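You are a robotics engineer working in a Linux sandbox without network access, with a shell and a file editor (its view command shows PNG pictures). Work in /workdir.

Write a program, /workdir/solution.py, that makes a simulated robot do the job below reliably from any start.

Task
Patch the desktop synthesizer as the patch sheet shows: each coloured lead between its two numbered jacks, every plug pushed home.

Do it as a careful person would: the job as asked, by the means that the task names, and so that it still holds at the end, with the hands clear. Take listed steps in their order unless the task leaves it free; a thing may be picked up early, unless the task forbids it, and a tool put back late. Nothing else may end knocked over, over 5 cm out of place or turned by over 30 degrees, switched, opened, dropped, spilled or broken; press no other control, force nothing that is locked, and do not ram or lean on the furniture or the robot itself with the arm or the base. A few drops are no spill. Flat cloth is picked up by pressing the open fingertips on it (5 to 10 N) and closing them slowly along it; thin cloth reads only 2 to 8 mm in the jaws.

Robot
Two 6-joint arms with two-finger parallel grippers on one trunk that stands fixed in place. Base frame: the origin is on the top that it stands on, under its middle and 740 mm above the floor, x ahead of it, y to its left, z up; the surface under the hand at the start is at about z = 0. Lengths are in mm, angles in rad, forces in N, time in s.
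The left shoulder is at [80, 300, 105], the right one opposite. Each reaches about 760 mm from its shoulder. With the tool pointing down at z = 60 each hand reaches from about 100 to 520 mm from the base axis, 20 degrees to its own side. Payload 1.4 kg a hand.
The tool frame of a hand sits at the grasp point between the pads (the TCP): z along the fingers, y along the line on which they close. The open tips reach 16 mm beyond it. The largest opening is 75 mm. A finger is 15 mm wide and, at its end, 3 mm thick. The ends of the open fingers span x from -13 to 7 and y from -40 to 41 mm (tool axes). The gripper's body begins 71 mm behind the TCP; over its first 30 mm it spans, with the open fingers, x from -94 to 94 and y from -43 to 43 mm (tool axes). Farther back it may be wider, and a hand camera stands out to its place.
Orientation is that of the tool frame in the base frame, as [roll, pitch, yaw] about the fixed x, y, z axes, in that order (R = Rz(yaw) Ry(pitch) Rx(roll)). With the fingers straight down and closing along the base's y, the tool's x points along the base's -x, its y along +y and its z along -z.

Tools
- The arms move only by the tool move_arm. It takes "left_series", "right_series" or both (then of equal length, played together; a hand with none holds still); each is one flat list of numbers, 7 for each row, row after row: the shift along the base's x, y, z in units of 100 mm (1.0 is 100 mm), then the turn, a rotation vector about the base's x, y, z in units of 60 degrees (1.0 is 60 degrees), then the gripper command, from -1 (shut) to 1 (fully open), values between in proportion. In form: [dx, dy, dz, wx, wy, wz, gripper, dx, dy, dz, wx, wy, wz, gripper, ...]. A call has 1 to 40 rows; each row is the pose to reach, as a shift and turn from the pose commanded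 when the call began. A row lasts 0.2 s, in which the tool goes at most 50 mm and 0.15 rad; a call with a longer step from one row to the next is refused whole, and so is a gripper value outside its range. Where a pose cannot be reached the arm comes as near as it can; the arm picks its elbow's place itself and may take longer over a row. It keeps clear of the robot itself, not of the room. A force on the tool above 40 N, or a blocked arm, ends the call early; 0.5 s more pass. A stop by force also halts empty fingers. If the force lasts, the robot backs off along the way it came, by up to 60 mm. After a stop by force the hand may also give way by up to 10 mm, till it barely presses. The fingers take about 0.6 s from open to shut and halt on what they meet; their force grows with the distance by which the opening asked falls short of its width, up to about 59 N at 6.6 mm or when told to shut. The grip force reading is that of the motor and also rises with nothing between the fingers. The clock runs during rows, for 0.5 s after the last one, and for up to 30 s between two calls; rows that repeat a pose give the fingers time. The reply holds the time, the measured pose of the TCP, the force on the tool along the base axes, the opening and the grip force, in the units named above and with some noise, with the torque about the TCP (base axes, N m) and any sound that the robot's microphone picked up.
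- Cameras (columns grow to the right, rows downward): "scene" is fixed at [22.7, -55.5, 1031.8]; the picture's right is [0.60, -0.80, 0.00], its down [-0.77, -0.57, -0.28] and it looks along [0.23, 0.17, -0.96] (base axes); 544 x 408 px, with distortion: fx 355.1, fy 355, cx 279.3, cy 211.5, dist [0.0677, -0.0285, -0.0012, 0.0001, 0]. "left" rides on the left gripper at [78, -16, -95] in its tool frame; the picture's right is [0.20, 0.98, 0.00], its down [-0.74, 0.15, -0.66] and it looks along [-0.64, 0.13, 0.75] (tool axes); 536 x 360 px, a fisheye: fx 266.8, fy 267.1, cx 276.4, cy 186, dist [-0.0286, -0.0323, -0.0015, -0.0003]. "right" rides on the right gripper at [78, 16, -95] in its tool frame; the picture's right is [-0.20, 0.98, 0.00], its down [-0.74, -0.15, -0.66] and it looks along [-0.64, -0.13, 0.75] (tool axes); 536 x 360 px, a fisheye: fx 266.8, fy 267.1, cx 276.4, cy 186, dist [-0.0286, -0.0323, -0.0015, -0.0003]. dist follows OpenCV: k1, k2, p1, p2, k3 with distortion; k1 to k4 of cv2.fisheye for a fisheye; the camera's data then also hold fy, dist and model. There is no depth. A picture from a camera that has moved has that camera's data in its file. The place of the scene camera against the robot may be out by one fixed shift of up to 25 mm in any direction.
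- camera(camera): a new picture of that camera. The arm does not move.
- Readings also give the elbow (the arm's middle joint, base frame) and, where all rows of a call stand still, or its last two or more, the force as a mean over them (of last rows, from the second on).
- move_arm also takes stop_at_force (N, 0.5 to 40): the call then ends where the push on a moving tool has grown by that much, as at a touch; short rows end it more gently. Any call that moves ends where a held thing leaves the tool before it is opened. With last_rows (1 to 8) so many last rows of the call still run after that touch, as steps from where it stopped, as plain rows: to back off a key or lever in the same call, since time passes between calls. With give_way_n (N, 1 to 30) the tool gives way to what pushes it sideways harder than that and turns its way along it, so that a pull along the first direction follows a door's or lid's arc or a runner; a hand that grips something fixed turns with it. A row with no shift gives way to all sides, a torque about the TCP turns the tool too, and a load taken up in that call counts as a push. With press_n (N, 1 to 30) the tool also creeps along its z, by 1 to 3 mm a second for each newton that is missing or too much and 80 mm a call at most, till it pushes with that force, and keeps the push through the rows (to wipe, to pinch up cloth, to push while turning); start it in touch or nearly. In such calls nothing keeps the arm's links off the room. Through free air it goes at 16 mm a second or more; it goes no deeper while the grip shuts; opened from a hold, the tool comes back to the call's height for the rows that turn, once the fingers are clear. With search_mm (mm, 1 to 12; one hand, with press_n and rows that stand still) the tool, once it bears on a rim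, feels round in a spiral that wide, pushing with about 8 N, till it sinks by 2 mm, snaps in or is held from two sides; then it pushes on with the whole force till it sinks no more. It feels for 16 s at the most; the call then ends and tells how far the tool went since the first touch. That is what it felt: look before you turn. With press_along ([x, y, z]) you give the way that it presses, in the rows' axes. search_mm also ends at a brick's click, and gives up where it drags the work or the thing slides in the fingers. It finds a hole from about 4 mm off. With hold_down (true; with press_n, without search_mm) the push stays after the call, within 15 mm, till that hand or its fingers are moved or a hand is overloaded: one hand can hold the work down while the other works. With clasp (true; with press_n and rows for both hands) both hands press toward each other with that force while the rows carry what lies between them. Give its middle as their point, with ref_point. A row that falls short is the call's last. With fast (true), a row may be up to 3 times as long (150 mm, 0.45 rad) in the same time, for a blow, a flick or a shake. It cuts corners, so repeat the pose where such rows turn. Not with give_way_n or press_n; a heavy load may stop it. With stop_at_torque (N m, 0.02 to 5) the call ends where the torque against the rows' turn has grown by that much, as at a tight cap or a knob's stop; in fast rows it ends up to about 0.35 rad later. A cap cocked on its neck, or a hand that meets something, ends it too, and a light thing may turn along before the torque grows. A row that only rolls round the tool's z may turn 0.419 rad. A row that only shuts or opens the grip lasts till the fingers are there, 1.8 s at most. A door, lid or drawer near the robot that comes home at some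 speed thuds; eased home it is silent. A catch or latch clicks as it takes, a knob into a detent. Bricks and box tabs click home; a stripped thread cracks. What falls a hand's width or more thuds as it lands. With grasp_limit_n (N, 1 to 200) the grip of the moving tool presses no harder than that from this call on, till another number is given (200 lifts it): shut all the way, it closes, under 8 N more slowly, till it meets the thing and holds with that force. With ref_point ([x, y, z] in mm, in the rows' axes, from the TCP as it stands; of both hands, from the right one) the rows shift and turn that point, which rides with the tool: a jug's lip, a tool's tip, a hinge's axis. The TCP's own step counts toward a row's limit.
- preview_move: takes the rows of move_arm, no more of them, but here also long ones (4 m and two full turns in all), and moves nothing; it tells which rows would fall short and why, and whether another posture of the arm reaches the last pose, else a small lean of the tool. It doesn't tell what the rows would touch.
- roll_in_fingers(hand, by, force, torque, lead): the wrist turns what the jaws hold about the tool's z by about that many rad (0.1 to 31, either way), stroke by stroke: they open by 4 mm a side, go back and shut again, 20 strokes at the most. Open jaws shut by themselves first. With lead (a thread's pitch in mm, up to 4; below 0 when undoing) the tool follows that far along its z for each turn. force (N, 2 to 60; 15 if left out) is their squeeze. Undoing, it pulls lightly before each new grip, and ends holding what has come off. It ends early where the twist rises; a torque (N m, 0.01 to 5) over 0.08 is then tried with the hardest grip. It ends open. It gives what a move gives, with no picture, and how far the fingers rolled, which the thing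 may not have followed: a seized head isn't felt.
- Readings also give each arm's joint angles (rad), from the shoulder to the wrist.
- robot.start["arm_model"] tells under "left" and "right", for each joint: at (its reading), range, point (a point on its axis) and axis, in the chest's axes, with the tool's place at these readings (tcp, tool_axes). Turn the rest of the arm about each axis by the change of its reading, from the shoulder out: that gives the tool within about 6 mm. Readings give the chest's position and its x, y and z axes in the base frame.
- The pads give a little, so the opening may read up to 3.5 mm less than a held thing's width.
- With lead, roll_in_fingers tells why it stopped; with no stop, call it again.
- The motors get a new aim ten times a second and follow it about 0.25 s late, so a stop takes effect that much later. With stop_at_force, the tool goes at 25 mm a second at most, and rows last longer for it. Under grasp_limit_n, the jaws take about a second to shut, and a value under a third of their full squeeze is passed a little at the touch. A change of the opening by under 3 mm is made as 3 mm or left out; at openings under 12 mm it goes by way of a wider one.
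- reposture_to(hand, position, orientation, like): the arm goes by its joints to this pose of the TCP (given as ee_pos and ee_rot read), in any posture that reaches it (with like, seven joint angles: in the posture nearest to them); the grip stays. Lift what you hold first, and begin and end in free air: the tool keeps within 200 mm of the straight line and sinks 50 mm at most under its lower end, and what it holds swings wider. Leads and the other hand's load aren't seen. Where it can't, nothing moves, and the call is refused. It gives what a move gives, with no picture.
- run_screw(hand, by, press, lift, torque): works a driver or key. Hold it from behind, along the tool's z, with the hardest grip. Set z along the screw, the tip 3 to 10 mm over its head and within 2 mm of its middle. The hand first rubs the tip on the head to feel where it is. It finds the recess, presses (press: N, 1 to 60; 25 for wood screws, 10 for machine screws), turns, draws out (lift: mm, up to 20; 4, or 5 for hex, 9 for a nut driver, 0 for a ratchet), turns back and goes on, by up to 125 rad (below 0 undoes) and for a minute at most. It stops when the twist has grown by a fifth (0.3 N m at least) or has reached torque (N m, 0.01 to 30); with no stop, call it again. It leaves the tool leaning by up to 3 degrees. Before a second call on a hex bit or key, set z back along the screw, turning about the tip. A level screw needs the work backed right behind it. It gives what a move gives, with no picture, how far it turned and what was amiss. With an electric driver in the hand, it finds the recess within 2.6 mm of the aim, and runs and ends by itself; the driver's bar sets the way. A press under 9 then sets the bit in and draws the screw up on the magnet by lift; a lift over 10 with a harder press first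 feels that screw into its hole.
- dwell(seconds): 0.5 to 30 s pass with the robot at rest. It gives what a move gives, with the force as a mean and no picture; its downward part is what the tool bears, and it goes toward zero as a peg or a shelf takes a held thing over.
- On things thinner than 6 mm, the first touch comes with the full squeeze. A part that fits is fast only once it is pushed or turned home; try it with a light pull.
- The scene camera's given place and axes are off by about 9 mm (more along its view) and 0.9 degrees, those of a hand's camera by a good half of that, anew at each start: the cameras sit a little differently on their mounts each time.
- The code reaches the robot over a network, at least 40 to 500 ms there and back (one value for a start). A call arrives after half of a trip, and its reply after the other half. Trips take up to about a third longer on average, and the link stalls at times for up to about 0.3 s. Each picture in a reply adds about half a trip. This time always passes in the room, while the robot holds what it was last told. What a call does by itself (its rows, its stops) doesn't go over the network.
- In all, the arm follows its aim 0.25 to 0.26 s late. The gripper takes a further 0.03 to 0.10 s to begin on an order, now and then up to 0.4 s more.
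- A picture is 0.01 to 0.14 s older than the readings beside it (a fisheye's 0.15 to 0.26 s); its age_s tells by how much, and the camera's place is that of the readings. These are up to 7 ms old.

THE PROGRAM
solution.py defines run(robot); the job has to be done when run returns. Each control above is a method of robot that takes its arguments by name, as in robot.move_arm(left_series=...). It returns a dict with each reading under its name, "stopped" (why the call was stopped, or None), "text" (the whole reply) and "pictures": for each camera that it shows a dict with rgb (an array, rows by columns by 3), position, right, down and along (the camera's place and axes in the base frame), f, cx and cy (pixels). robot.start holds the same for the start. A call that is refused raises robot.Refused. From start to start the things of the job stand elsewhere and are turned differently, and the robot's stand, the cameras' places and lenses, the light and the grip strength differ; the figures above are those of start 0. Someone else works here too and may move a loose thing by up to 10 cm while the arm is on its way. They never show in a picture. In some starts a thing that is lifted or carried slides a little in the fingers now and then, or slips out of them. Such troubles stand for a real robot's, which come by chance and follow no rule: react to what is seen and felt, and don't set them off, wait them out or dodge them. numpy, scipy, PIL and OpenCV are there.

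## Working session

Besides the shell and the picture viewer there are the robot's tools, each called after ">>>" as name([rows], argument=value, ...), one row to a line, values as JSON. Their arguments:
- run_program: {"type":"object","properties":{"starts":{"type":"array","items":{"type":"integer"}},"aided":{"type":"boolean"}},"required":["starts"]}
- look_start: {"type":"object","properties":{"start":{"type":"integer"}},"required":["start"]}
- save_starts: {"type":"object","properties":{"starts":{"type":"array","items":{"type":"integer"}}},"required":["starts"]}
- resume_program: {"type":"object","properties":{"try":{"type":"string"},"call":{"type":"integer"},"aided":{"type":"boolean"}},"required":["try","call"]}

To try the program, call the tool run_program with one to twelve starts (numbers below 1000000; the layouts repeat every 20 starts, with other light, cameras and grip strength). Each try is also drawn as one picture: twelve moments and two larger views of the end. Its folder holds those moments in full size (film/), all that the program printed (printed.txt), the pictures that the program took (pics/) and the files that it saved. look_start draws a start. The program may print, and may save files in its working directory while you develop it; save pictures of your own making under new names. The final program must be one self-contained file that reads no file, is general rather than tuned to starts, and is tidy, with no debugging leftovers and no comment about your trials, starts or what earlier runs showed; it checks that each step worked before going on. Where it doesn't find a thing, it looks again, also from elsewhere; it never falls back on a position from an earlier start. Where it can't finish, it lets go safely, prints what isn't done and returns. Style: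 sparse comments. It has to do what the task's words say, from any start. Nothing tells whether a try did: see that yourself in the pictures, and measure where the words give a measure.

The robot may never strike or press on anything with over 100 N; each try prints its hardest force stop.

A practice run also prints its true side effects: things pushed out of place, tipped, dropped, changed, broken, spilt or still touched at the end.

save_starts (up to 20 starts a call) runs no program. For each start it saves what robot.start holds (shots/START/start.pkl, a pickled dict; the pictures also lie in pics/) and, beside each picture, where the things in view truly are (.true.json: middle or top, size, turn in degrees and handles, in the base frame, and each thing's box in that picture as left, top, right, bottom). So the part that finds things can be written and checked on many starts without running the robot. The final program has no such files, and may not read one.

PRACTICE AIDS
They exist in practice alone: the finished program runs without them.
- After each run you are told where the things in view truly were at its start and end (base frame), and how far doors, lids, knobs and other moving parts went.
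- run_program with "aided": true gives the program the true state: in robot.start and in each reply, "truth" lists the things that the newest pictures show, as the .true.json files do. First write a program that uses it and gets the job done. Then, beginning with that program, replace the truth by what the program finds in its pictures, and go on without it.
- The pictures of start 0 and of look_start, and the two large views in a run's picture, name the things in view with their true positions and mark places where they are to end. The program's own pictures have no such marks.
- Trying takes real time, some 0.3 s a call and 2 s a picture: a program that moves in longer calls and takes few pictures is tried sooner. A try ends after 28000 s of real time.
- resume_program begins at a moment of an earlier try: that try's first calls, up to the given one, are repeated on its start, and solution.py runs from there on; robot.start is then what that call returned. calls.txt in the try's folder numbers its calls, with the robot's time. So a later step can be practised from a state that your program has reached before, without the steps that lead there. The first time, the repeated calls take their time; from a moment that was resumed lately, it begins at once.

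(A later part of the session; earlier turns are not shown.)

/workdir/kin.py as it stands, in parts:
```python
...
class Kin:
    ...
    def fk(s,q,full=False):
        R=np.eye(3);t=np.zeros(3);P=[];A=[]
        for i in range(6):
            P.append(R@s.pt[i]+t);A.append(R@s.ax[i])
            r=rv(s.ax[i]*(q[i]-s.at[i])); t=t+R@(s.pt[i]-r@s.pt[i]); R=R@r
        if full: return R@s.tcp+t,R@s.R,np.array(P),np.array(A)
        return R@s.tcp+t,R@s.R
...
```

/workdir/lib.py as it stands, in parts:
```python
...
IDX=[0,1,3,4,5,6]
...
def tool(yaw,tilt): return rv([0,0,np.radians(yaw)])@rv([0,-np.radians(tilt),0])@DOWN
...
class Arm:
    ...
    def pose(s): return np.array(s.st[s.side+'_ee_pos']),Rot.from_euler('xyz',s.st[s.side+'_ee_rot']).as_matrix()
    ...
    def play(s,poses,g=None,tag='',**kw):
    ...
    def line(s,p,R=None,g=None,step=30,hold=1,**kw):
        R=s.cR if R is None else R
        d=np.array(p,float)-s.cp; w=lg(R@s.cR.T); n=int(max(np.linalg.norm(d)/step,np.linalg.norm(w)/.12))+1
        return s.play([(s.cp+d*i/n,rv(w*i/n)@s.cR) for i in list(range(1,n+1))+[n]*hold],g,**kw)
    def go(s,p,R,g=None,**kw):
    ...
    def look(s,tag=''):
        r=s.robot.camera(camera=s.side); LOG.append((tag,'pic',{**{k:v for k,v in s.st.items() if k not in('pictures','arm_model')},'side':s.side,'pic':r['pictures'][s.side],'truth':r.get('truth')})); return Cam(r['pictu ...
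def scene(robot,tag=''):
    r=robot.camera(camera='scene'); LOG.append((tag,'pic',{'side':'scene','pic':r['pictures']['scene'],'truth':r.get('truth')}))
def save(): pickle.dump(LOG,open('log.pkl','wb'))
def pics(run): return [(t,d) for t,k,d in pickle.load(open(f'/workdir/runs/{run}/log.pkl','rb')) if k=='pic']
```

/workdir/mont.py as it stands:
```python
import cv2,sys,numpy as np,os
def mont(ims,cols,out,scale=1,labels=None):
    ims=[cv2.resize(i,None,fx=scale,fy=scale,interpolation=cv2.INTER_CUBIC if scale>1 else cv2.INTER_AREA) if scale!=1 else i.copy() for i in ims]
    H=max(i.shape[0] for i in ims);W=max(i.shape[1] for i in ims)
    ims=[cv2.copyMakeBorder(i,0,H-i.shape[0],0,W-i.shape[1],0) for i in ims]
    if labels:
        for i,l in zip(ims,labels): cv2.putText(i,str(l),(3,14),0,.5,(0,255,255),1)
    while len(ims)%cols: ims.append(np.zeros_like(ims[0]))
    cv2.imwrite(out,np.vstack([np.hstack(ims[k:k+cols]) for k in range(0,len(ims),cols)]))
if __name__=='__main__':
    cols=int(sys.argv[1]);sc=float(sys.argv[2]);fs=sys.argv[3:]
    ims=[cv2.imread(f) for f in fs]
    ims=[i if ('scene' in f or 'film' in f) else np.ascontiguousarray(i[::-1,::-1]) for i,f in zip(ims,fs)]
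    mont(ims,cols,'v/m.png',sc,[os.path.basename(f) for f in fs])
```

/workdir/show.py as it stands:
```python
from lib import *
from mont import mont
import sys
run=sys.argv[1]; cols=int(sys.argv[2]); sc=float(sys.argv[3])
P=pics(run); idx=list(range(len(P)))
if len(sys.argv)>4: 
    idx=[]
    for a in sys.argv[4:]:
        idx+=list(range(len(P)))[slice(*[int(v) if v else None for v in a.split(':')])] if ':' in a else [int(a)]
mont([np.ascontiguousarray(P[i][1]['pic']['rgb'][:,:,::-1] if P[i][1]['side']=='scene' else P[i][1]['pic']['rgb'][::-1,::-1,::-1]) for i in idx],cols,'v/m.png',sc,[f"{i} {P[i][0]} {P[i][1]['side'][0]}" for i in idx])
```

>>> run_program(starts=[0])

```text
start 0: the program ran to its end; ended at 33 s after 31 calls; force stops 0; side effects: syn blue a is still touched; picture: runs/007_start0/film.png
truly, at the start (base frame, mm): red patch lead middle [424.0, 465.0, 11.0]; red patch plug middle [260.0, 475.0, 15.0], turned 90.0 degrees; red patch plug middle [335.0, 449.0, 15.0], turned 90.0 degrees; yellow patch lead middle [424.0, 407.0, 11.0]; yellow patch plug middle [260.0, 417.0, 15.0], turned 90.0 degrees; yellow patch plug middle [335.0, 391.0, 15.0], turned 90.0 degrees; green patch lead middle [424.0, 349.0, 11.0]; green patch plug middle [260.0, 359.0, 15.0], turned 90.0 degrees; green patch plug middle [335.0, 333.0, 15.0], turned 90.0 degrees; blue patch lead middle [424.0, 291.0, 11.0]; blue patch plug middle [260.0, 301.0, 15.0], turned 90.0 degrees; blue patch plug middle [335.0, 275.0, 15.0], turned 90.0 degrees; orange patch lead middle [424.0, -195.0, 11.0]; orange patch plug middle [260.0, -185.0, 15.0], turned 90.0 degrees; orange patch plug middle [335.0, -211.0, 15.0], turned 90.0 degrees; purple patch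 lead middle [424.0, -265.0, 11.0]
truly, at the end (base frame, mm): red patch lead middle [424.0, 465.0, 11.0]; red patch plug middle [260.0, 475.0, 15.0], turned 90.0 degrees; red patch plug middle [335.0, 449.0, 15.0], turned 90.0 degrees; yellow patch lead middle [424.0, 407.0, 11.0]; yellow patch plug middle [260.0, 417.0, 15.0], turned 90.0 degrees; yellow patch plug middle [335.0, 391.0, 15.0], turned 90.0 degrees; green patch lead middle [424.0, 349.0, 11.0]; green patch plug middle [260.0, 359.0, 15.0], turned 90.0 degrees; green patch plug middle [335.0, 333.0, 15.0], turned 90.0 degrees; blue patch lead middle [405.0, 170.0, 99.0]; blue patch plug middle [287.0, 82.0, 93.0], turned 100.0 degrees; orange patch lead middle [424.0, -195.0, 11.0]; orange patch plug middle [260.0, -185.0, 15.0], turned 90.0 degrees; orange patch plug middle [335.0, -211.0, 15.0], turned 90.0 degrees; purple patch lead middle [424.0, -265.0, 11.0]; purple patch plug middle [335.0, -281.0, 15.0], turned 90.0 degrees
see right t 3.4 p [194.3  40.4 108.9] err [ 4.3   0.41 -1.1 ] [-0.77  0.23 -0.68] F [2.3, 1.9, 0.9] w 74.9 0.1 None []
pre left t 5.1 p [276.6 298.5  48.6] err [ 0.69 -1.33 -0.79] [-0.5   0.24  0.22] F [4.0, 0.0, -0.4] w 31.8 0.1 None []
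touch left t 8.4 p [278.7 297.9  24.4] err [ 1.91 -1.92 20.21] [-0.4  -0.62  0.13] F [-0.8, -0.2, 0.9] w 31.8 0.1 stopped in row 14 (left hand): the force on the tool changed by as much as was asked; the commanded pose now lies on the row's line, as far along as the tool got ["stopped in row 14 (left hand): the force on the tool changed by as much as was asked; the commanded pose now lies on the row's line, as far along as the tool got"]
grip left t 10.2 p [278.6 299.3  24.3] err [-0.1  1.4 -0.1] [ 0.11 -0.    0.14] F [-0.7, -0.2, 0.4] w 12.6 58.4 None []
lift left t 11.6 p [275.7 298.8  59.9] err [-3.   0.9 -4.5] [ 0.13  1.32 -0.03] F [-1.2, 0.4, -2.2] w 12.6 59.3 None []
mid left t 14.0 p [285.4 301.8 104.6] err [-1.67 -0.29 -0.11] [-0.56  1.   -0.79] F [1.9, -0.9, -0.1] w 12.6 59.6 None []
over left t 16.2 p [283.3 284.9  87.1] err [0.37 0.48 2.58] [-1.52 -0.32 -0.16] F [0.9, 0.5, 1.2] w 12.6 59.1 None []
light left t 17.8 p [282.6 285.1  86.3] err [-0.33  0.68  1.78] [-1.46 -0.11 -0.12] F [0.8, 0.5, 0.8] w 13.6 7.4 None []
pivot left t 19.9 p [277.5 266.2  89.9] err [-5.2   8.27 -3.05] [0.76 0.82 0.42] F [-1.9, 3.7, -1.7] w 13.6 5.9 None []
pivot left t 21.6 p [277.3 254.1  95.9] err [-5.23 10.22 -1.94] [1.19 0.62 0.46] F [-2.8, 3.4, -2.2] w 13.6 6.1 None []
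pivot left t 23.4 p [276.4 239.9  96.9] err [-6.02 10.95 -1.71] [1.57 0.67 0.34] F [-3.2, 5.1, -2.1] w 13.6 6.7 None []
firm left t 24.9 p [276.3 238.6  96.9] err [-6.12  9.65 -1.71] [1.45 0.51 0.21] F [-0.4, 3.6, -1.1] w 12.6 58.9 None []
off left t 25.9 p [279.4 241.9  97.3] err [-3.02  2.95 -1.31] [0.54 0.56 0.17] F [1.4, -2.5, -0.3] w 12.6 59.4 None []
up left t 27.1 p [279.6 240.9 134.1] err [-2.82  1.95 -4.51] [0.25 0.87 0.03] F [-0.7, 0.3, -2.5] w 12.6 58.9 None []
see right t 29.1 p [250.9 -70.1 125.7] err [ 0.9 -0.1 -4.3] [-0.81 -0.37 -0.96] F [-2.7, -0.5, -2.0] w 74.9 0.1 None []
hover left t 32.5 p [285.5  75.3 124.4] err [-3.08  7.65 -2.57] [1.13 0.92 0.78] F [0.0, 1.1, 0.4] w 12.6 59.5 None []
```

```bash
cd /workdir; python3 show.py $(ls runs | tail -1) 4 .9 1 2 3 4 5 6 7 8 9 10 11 12 13
```

```text
(no output)
```

View /workdir/v/m.png

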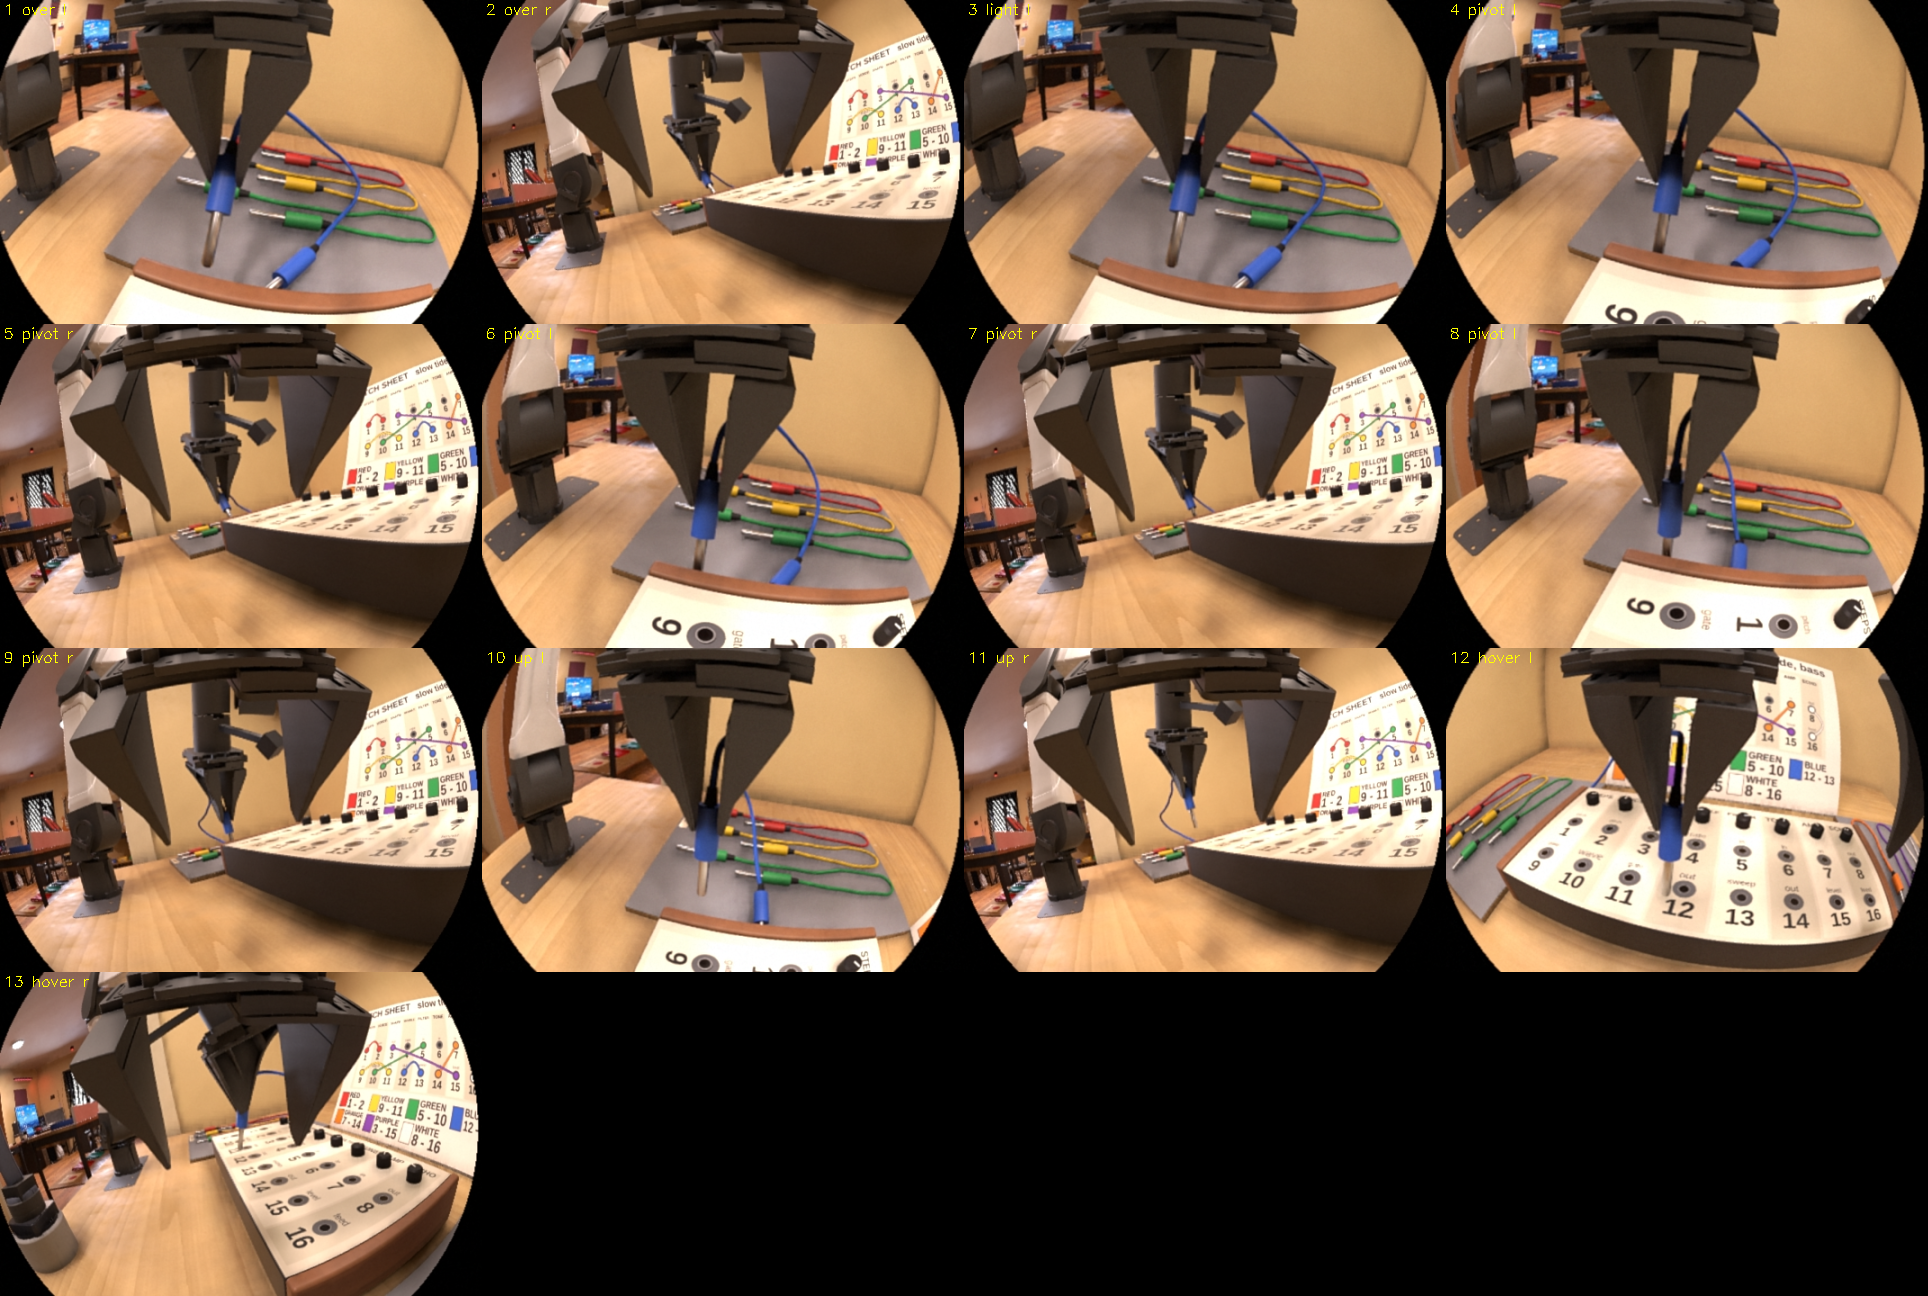

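```bash
cd /workdir
cat > m3.py <<'EOF'
from lib import *
import re
k=Kin(pickle.load(open('shots/0/start.pkl','rb')),'left')
L=[d for t,kk,d in pickle.load(open('runs/003_start0/log.pkl','rb')) if kk=='move']
lines=[l for l in open('runs/003_start0/printed.txt') if ' err ' in l]
E=[];T=[];Q=[]
for d,l in zip(L,lines):
    if ' left t' not in l: continue
    m=re.search(r'err \[(.*?)\] \[(.*?)\]',l); e=np.r_[np.array(m[1].split(),float),np.radians(np.array(m[2].split(),float))]
    q=np.array(d['left_joint angles'])[IDX]; p,R,P,A=k.fk(q,True)
    J=np.vstack([np.cross(A,p-P).T,A.T]); E.append(np.linalg.solve(J,e)); T.append(J.T@np.r_[np.array(d['left_contact_force'])/1000,d['left_wrist_torque']]); Q.append(q)
E=np.array(E);T=np.array(T);Q=np.array(Q)
for j in range(6):
    a=np.polyfit(E[:,j],T[:,j],1); print(j,'K',a,'res',np.std(T[:,j]-np.polyval(a,E[:,j])),'Estd',np.degrees(E[:,j].std()))
print(np.c_[np.degrees(E[:14]),np.sign(np.diff(Q,axis=0,prepend=Q[:1]))[:14],T[:14]])
EOF
python3 m3.py
```

```text
0 K [45.69 -0.  ] res 0.267120568167751 Estd 0.25642070622813967
1 K [-26.28   0.09] res 0.31265272546961187 Estd 0.5837232578075108
2 K [83.96  0.19] res 0.5792393134273203 Estd 0.6516735546159275
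3 K [-46.82   0.2 ] res 0.6065178463788928 Estd 0.42952979454731516
4 K [-10.28  -0.04] res 0.11854782089509137 Estd 0.3901047057571511
5 K [9.86 0.02] res 0.0716248753740438 Estd 0.29085434112509434
[[-0.35  1.17 -1.42  0.93 -0.67 -0.34  0.    0.    0.    0.    0.    0.   -0.11 -0.59 -1.32 -0.67 -0.02 -0.01]
 [-0.11 -1.55  1.98 -0.95 -0.31 -0.33  1.    1.   -1.    1.    1.    1.   -0.22  0.49  1.37  0.94  0.1  -0.12]
 [ 0.09 -0.98  0.96 -0.14 -0.25  0.48  1.    1.   -1.    1.   -1.   -1.   -0.08  0.79  1.97  1.35  0.03 -0.03]
 [-0.02  1.01 -0.92  0.68 -0.51 -0.48  1.   -1.    1.   -1.    1.    1.   -0.16 -0.76 -1.8  -1.18  0.03  0.07]
 [-0.29  1.09 -1.15  0.84 -0.54 -0.48  1.   -1.    1.   -1.    1.    1.    0.16 -0.41 -1.29 -0.83 -0.06  0.06]
 [ 0.04  0.42 -0.71  0.76 -0.68  0.17 -1.   -1.    1.   -1.    1.   -1.    0.43 -0.33 -1.42 -0.93 -0.22  0.17]
 [-0.26 -0.85  0.87 -0.08 -0.65 -0.15  1.    1.   -1.    1.    1.    1.   -1.26  0.33  1.55  1.04  0.46 -0.24]
 [-0.36 -0.48  0.55 -0.36 -0.7  -0.28  1.    1.   -1.    1.    1.    1.   -0.85  0.59  1.5   0.96  0.17 -0.19]
 [ 0.56  0.6  -0.48  0.23  0.77  0.27 -1.   -1.    1.   -1.   -1.   -1.    0.26 -0.58 -1.54 -0.91 -0.1   0.08]
 [-0.13 -0.4   0.35 -0.04 -0.5  -0.43  1.    1.   -1.    1.    1.    1.   -0.63  0.7   1.62  0.92 -0.1  -0.15]
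 [ 0.53  0.39 -0.4   0.44  0.85  0.49 -1.   -1.    1.   -1.   -1.   -1.    0.21 -0.39 -1.12 -0.68 -0.12 -0.01]
 [-0.42  0.48 -0.6   0.65 -0.79 -0.6   1.   -1.    1.   -1.    1.    1.   -0.47 -0.48 -1.69 -1.06  0.21 -0.04]
 [-0.27  0.38 -0.52  0.71 -0.69 -0.48  0.    0.    0.    0.    0.   -1.   -0.06 -0.05 -0.04  0.03  0.   -0.08]
 [-0.16  0.15 -0.33  0.67 -0.51 -0.34 -1.    0.    0.   -1.    0.    0.   -0.14 -0.39 -0.63 -0.25  0.09 -0.04]]
```

```bash
cd /workdir; python3 - <<'EOF'
from lib import *
from mont import mont
P=pics('007_start0')
a=P[12][1]['pic']['rgb'][::-1,::-1,::-1][150:310,190:330]; b=P[13][1]['pic']['rgb'][::-1,::-1,::-1][100:260,200:340]
c=P[10][1]['pic']['rgb'][::-1,::-1,::-1][150:310,190:330]
mont([a,b,c],3,'v/m.png',4.5)
EOF
cat runs/007_start0/calls.txt | tail -5
```

```text
27 29.1 s move_arm
28 32.5 s move_arm
29 32.6 s camera
30 32.8 s camera
31 33.0 s camera
```

View /workdir/v/m.png

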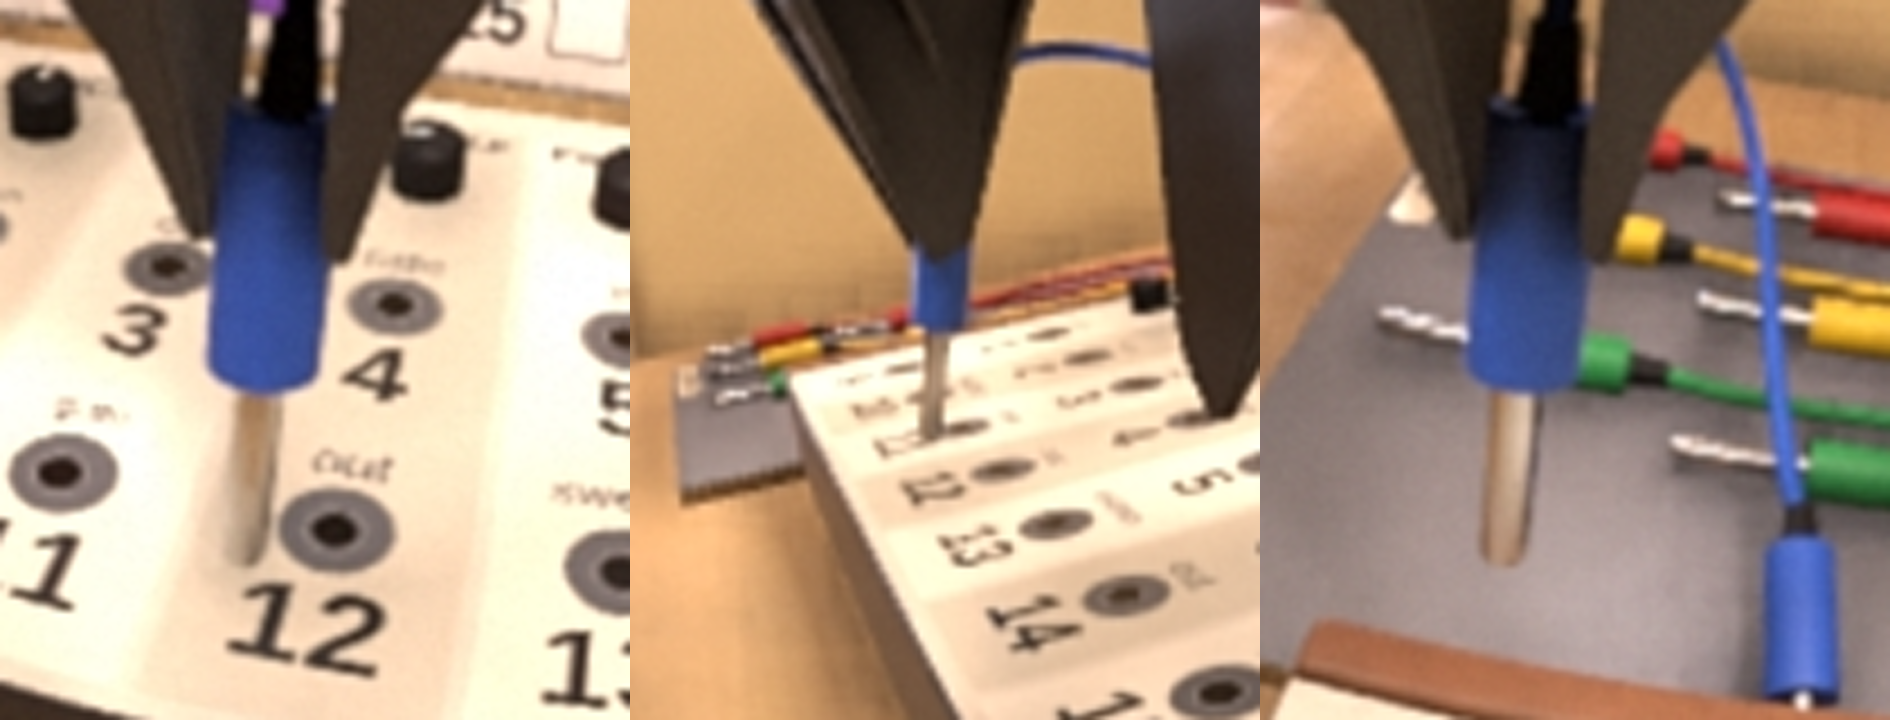

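```bash
cd /workdir; cat > solution.py <<'EOF'
import sys; sys.path.insert(0,'/workdir')
from lib import *
def run(robot):
    print(list(robot.start))
    st=dict(robot.start); st.update(robot.dwell(seconds=.5)); L=Arm(robot,'left',st); R=Arm(robot,'right',st)
    try:
        tgt=L.cp+[10,-11,-2]
        for i in range(3): L.line(L.cp+tgt-L.pose()[0],tag='al')
        L.look('al'); R.look('al')
        L.line(L.cp+[0,0,-20],step=2,hold=0,stop_at_force=4,tag='touch'); L.look('touch'); R.look('touch')
        L.play([(L.cp,L.cR)]*10,tag='search',press_n=15,press_along=[0,0,-1],search_mm=6); L.look('search'); R.look('search')
        L.play([(L.cp,L.cR)]*10,tag='press',press_n=25,press_along=[0,0,-1]); L.look('press'); R.look('press')
        L.line(L.cp,g=-.3,hold=3,tag='open'); L.look('open')
        L.line(L.cp+[-40,0,60],tag='away'); L.look('away'); R.look('away')
        L.go([300,300,150],tool(0,5),1);L.look('mat'); scene(robot)
    finally: save()
EOF
```

```text
(no output)
```

>>> resume_program(try="007_start0", call=28)

```text
start 0: the program ran to its end; ended at 69 s after 23 calls; force stops 0; side effects: none; picture: runs/008_start0/film.png
truly, at the start (base frame, mm): red patch lead middle [424.0, 465.0, 11.0]; red patch plug middle [260.0, 475.0, 15.0], turned 90.0 degrees; red patch plug middle [335.0, 449.0, 15.0], turned 90.0 degrees; yellow patch lead middle [424.0, 407.0, 11.0]; yellow patch plug middle [260.0, 417.0, 15.0], turned 90.0 degrees; yellow patch plug middle [335.0, 391.0, 15.0], turned 90.0 degrees; green patch lead middle [424.0, 349.0, 11.0]; green patch plug middle [260.0, 359.0, 15.0], turned 90.0 degrees; green patch plug middle [335.0, 333.0, 15.0], turned 90.0 degrees; blue patch lead middle [424.0, 291.0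, 11.0]; blue patch plug middle [260.0, 301.0, 15.0], turned 90.0 degrees; blue patch plug middle [335.0, 275.0, 15.0], turned 90.0 degrees; orange patch lead middle [424.0, -195.0, 11.0]; orange patch plug middle [260.0, -185.0, 15.0], turned 90.0 degrees; orange patch plug middle [335.0, -211.0, 15.0], turned 90.0 degrees; purple patch lead middle [424.0, -265.0, 11.0]
truly, at the end (base frame, mm): red patch lead middle [424.0, 465.0, 11.0]; red patch plug middle [260.0, 475.0, 15.0], turned 90.0 degrees; red patch plug middle [335.0, 449.0, 15.0], turned 90.0 degrees; yellow patch lead middle [424.0, 407.0, 11.0]; yellow patch plug middle [260.0, 417.0, 15.0], turned 90.0 degrees; yellow patch plug middle [335.0, 391.0, 15.0], turned 90.0 degrees; green patch lead middle [424.0, 349.0, 11.0]; green patch plug middle [260.0, 359.0, 15.0], turned 90.0 degrees; green patch plug middle [335.0, 333.0, 15.0], turned 90.0 degrees; blue patch lead middle [432.0, 186.0, 33.0]; blue patch plug middle [283.0, 103.0, 57.0], turned -87.0 degrees; blue patch plug middle [341.0, 250.0, 7.0], turned -95.0 degrees; orange patch lead middle [424.0, -195.0, 11.0]; orange patch plug middle [260.0, -185.0, 15.0], turned 90.0 degrees; purple patch lead middle [424.0, -265.0, 11.0]; white patch lead middle [424.0, -335.0, 11.0]
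['stopped', 'text', 't', 'left_ee_pos', 'left_ee_rot', 'left_contact_force', 'left_wrist_torque', 'left_grip_width', 'left_gripper_force', 'left_joint angles', 'left_elbow', 'right_ee_pos', 'right_ee_rot', 'right_contact_force', 'right_wrist_torque', 'right_grip_width', 'right_gripper_force', 'right_joint angles', 'right_elbow', "left joints allow a turn about the tool's z of", 'chest position', 'chest axes', 'pictures', 'arm_model']
al left t 35.2 p [295.   63.9 122.5] err [-0.4 -0.4  0. ] [-0.38 -0.06 -0.45] F [-1.9, 2.7, -1.6] w 12.6 0.1 None []
al left t 36.2 p [294.9  63.6 122.8] err [-0.9 -1.1  0.3] [-0.49 -0.17 -0.49] F [-1.7, 3.2, -2.2] w 12.6 0.1 None []
al left t 37.2 p [294.9  63.6 122.8] err [-1.4 -1.8  0.6] [-0.49 -0.17 -0.49] F [-0.3, 2.6, -2.0] w 12.6 0.1 None []
touch left t 39.6 p [296.3  61.9 117.8] err [ 0.  -3.5 15.6] [-0.7  -0.34 -0.58] F [-0.1, 1.0, -1.2] w 12.6 0.0 stopped in row 7 (left hand): the force on the tool changed by as much as was asked; the commanded pose now lies on the row's line, as far along as the tool got ["stopped in row 7 (left hand): the force on the tool changed by as much as was asked; the commanded pose now lies on the row's line, as far along as the tool got"]
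search left t 60.4 p [297.3  57.   70.4] err [  1.   -4.9 -47.4] [-0.06 -0.63 -0.71] F [0.2, 0.8, 12.1] w 12.6 0.0 None ['the left tool went since the first touch: [-0.4, -1.3, 0.0]']
press left t 61.7 p [297.   56.9  69.9] err [-0.3 -0.1 -0.5] [-0.38 -0.51 -0.1 ] F [-0.8, 1.5, 17.8] w 12.2 0.1 None ["left hand out of reach, approached as far as the arm can: row 2 (row 2: the arm would meet the robot's body; short by 0.0 mm and 0.0 rad)"]
open left t 64.1 p [297.5  57.1  71.4] err [0.5 0.2 1.5] [-0.   -0.17 -0.  ] F [0.1, -0.4, 0.5] w 26.6 0.1 None []
away left t 65.7 p [255.4  54.3  96.8] err [ -1.6  -2.6 -33.1] [1.1  1.82 0.43] F [-0.3, 1.0, -1.6] w 26.6 0.0 None []
 left t 68.4 p [297.2 294.5 119.6] err [ -2.8  -5.5 -30.4] [1.05 1.8  0.68] F [0.6, -0.1, -1.7] w 74.9 0.0 None []
```

```bash
cd /workdir; python3 show.py $(ls runs | tail -1) 4 .9 
```

```text
(no output)
```

View /workdir/v/m.png

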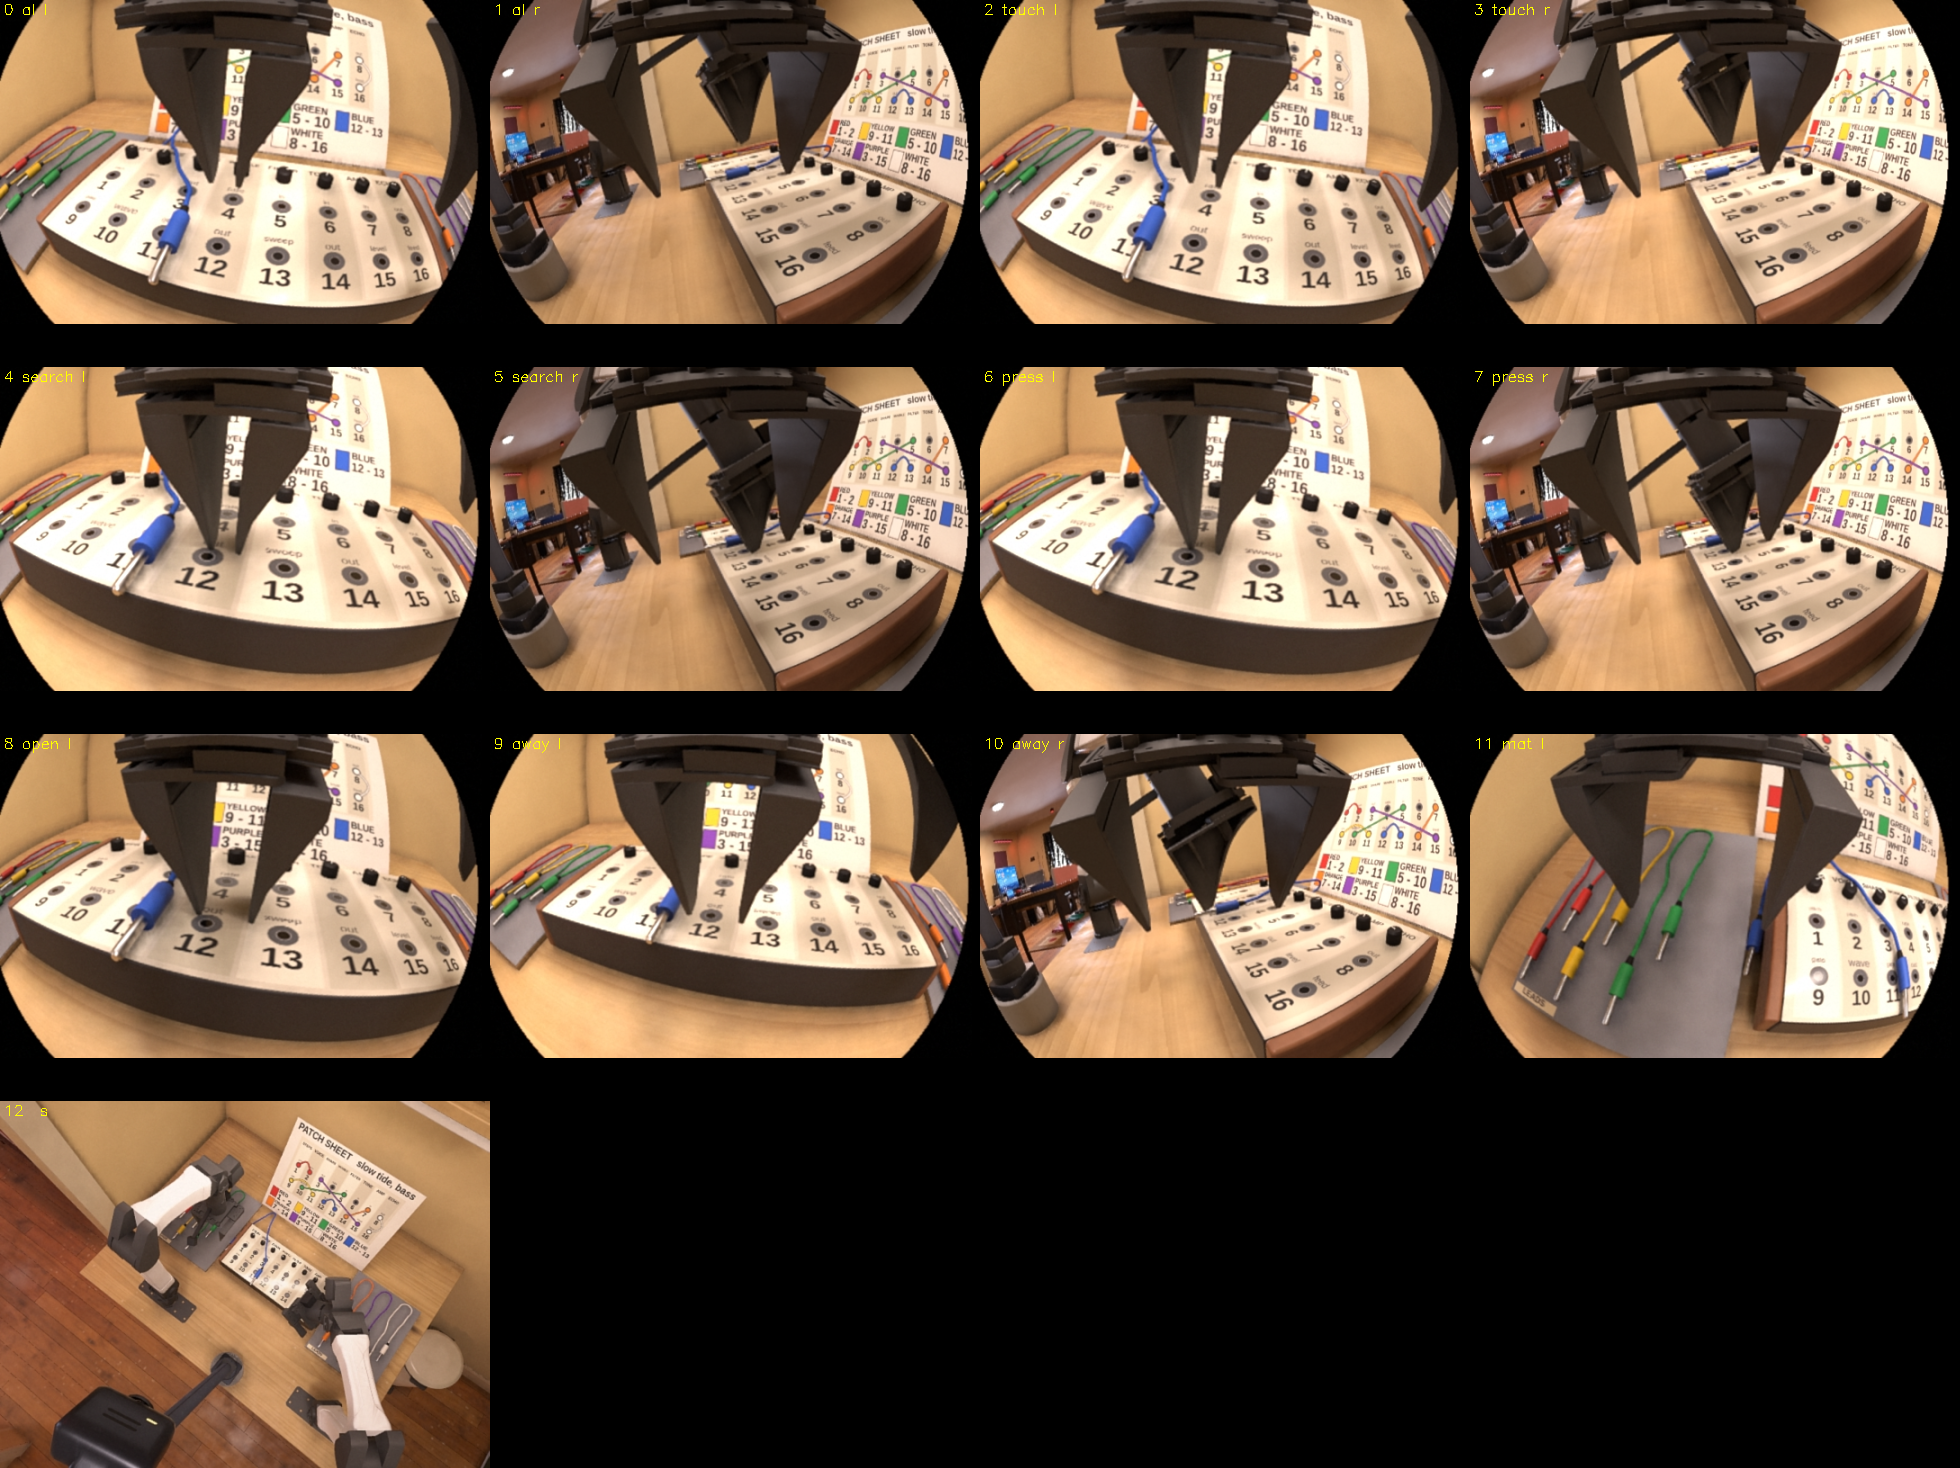

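```bash
cd /workdir; sed -i 's/        tgt=L.cp+\[10,-11,-2\]/        L.g=-1; tgt=L.cp+[10,-11,-2]/; s/    print(list(robot.start))//; s/stop_at_force=4/stop_at_force=7/' solution.py; sed -i "s/        L.line(L.cp+\[-40,0,60\],tag='away')/        L.line(L.cp+[-40,0,90],tag='away')/" solution.py
```

```text
(no output)
```

>>> resume_program(try="007_start0", call=28)

```text
start 0: the program ran to its end; ended at 67 s after 23 calls; force stops 0; side effects: none; picture: runs/009_start0/film.png
truly, at the start (base frame, mm): red patch lead middle [424.0, 465.0, 11.0]; red patch plug middle [260.0, 475.0, 15.0], turned 90.0 degrees; red patch plug middle [335.0, 449.0, 15.0], turned 90.0 degrees; yellow patch lead middle [424.0, 407.0, 11.0]; yellow patch plug middle [260.0, 417.0, 15.0], turned 90.0 degrees; yellow patch plug middle [335.0, 391.0, 15.0], turned 90.0 degrees; green patch lead middle [424.0, 349.0, 11.0]; green patch plug middle [260.0, 359.0, 15.0], turned 90.0 degrees; green patch plug middle [335.0, 333.0, 15.0], turned 90.0 degrees; blue patch lead middle [424.0, 291.0, 11.0]; blue patch plug middle [260.0, 301.0, 15.0], turned 90.0 degrees; blue patch plug middle [335.0, 275.0, 15.0], turned 90.0 degrees; orange patch lead middle [424.0, -195.0, 11.0]; orange patch plug middle [260.0, -185.0, 15.0], turned 90.0 degrees; orange patch plug middle [335.0, -211.0, 15.0], turned 90.0 degrees; purple patch lead middle [424.0, -265.0, 11.0]
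truly, at the end (base frame, mm): red patch lead middle [424.0, 465.0, 11.0]; red patch plug middle [260.0, 475.0, 15.0], turned 90.0 degrees; red patch plug middle [335.0, 449.0, 15.0], turned 90.0 degrees; yellow patch lead middle [424.0, 407.0, 11.0]; yellow patch plug middle [260.0, 417.0, 15.0], turned 90.0 degrees; yellow patch plug middle [335.0, 391.0, 15.0], turned 90.0 degrees; green patch lead middle [424.0, 349.0, 11.0]; green patch plug middle [260.0, 359.0, 15.0], turned 90.0 degrees; green patch plug middle [335.0, 333.0, 15.0], turned 90.0 degrees; blue patch lead middle [447.0, 166.0, 32.0]; blue patch plug middle [319.0, 53.0, 58.0], turned -96.0 degrees; blue patch plug middle [348.0, 249.0, 7.0], turned -96.0 degrees; orange patch lead middle [424.0, -195.0, 11.0]; orange patch plug middle [260.0, -185.0, 15.0], turned 90.0 degrees; purple patch lead middle [424.0, -265.0, 11.0]; white patch lead middle [424.0, -335.0, 11.0]
al left t 34.6 p [294.3  65.2 122.3] err [-1.1  0.9 -0.2] [ 0.05  0.   -0.04] F [-1.6, 2.9, -0.7] w 12.6 58.7 None []
al left t 35.7 p [295.9  63.7 122. ] err [-0.6  0.3 -0.7] [-0.    0.06 -0.11] F [-1.7, 3.3, -2.5] w 12.6 58.5 None []
al left t 36.7 p [295.3  62.9 122.2] err [-0.7 -1.1 -1. ] [-0.    0.06 -0.23] F [-1.0, 3.8, -2.7] w 12.6 59.5 None []
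touch left t 39.6 p [297.9  59.9 116.7] err [ 1.9 -4.1 13.5] [-0.75 -0.69 -0.24] F [0.1, 0.9, 0.5] w 12.6 58.9 stopped in row 10 (left hand): the force on the tool changed by as much as was asked; the commanded pose now lies on the row's line, as far along as the tool got ["stopped in row 10 (left hand): the force on the tool changed by as much as was asked; the commanded pose now lies on the row's line, as far along as the tool got"]
search left t 57.4 p [299.6  57.3 114.3] err [ 1.7 -2.6 -2.4] [-0.21 -2.46 -0.73] F [-1.1, 4.6, 11.7] w 12.6 59.2 None ['the left tool went since the first touch: [2.8, -1.1, -1.4]']
press left t 60.3 p [324.8  51.1  86.2] err [ 25.2  -6.2 -28.1] [-0.11 -5.5   1.48] F [3.5, 2.6, 10.1] w 12.6 59.0 None ["left hand out of reach, approached as far as the arm can: row 10 (row 10: the arm would meet the robot's body; short by 0.0 mm and 0.0 rad)"]
open left t 62.2 p [311.8  45.3  71.1] err [-13.   -5.8 -15.1] [-0.26  3.61 -0.57] F [1.5, -0.5, 7.1] w 26.6 0.1 None []
away left t 64.0 p [256.1  49.4 138.7] err [-28.7  -1.7 -37.5] [ 1.68  8.77 -1.13] F [0.3, 1.2, -2.2] w 26.6 0.0 None []
 left t 66.7 p [272.4 295.6 119.8] err [-27.6  -4.4 -30.2] [ 0.3   8.26 -1.29] F [4.7, 0.1, 1.6] w 74.9 0.1 None []
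```

```bash
cd /workdir; python3 show.py $(ls runs | tail -1) 4 .9 0:12
```

```text
(no output)
```

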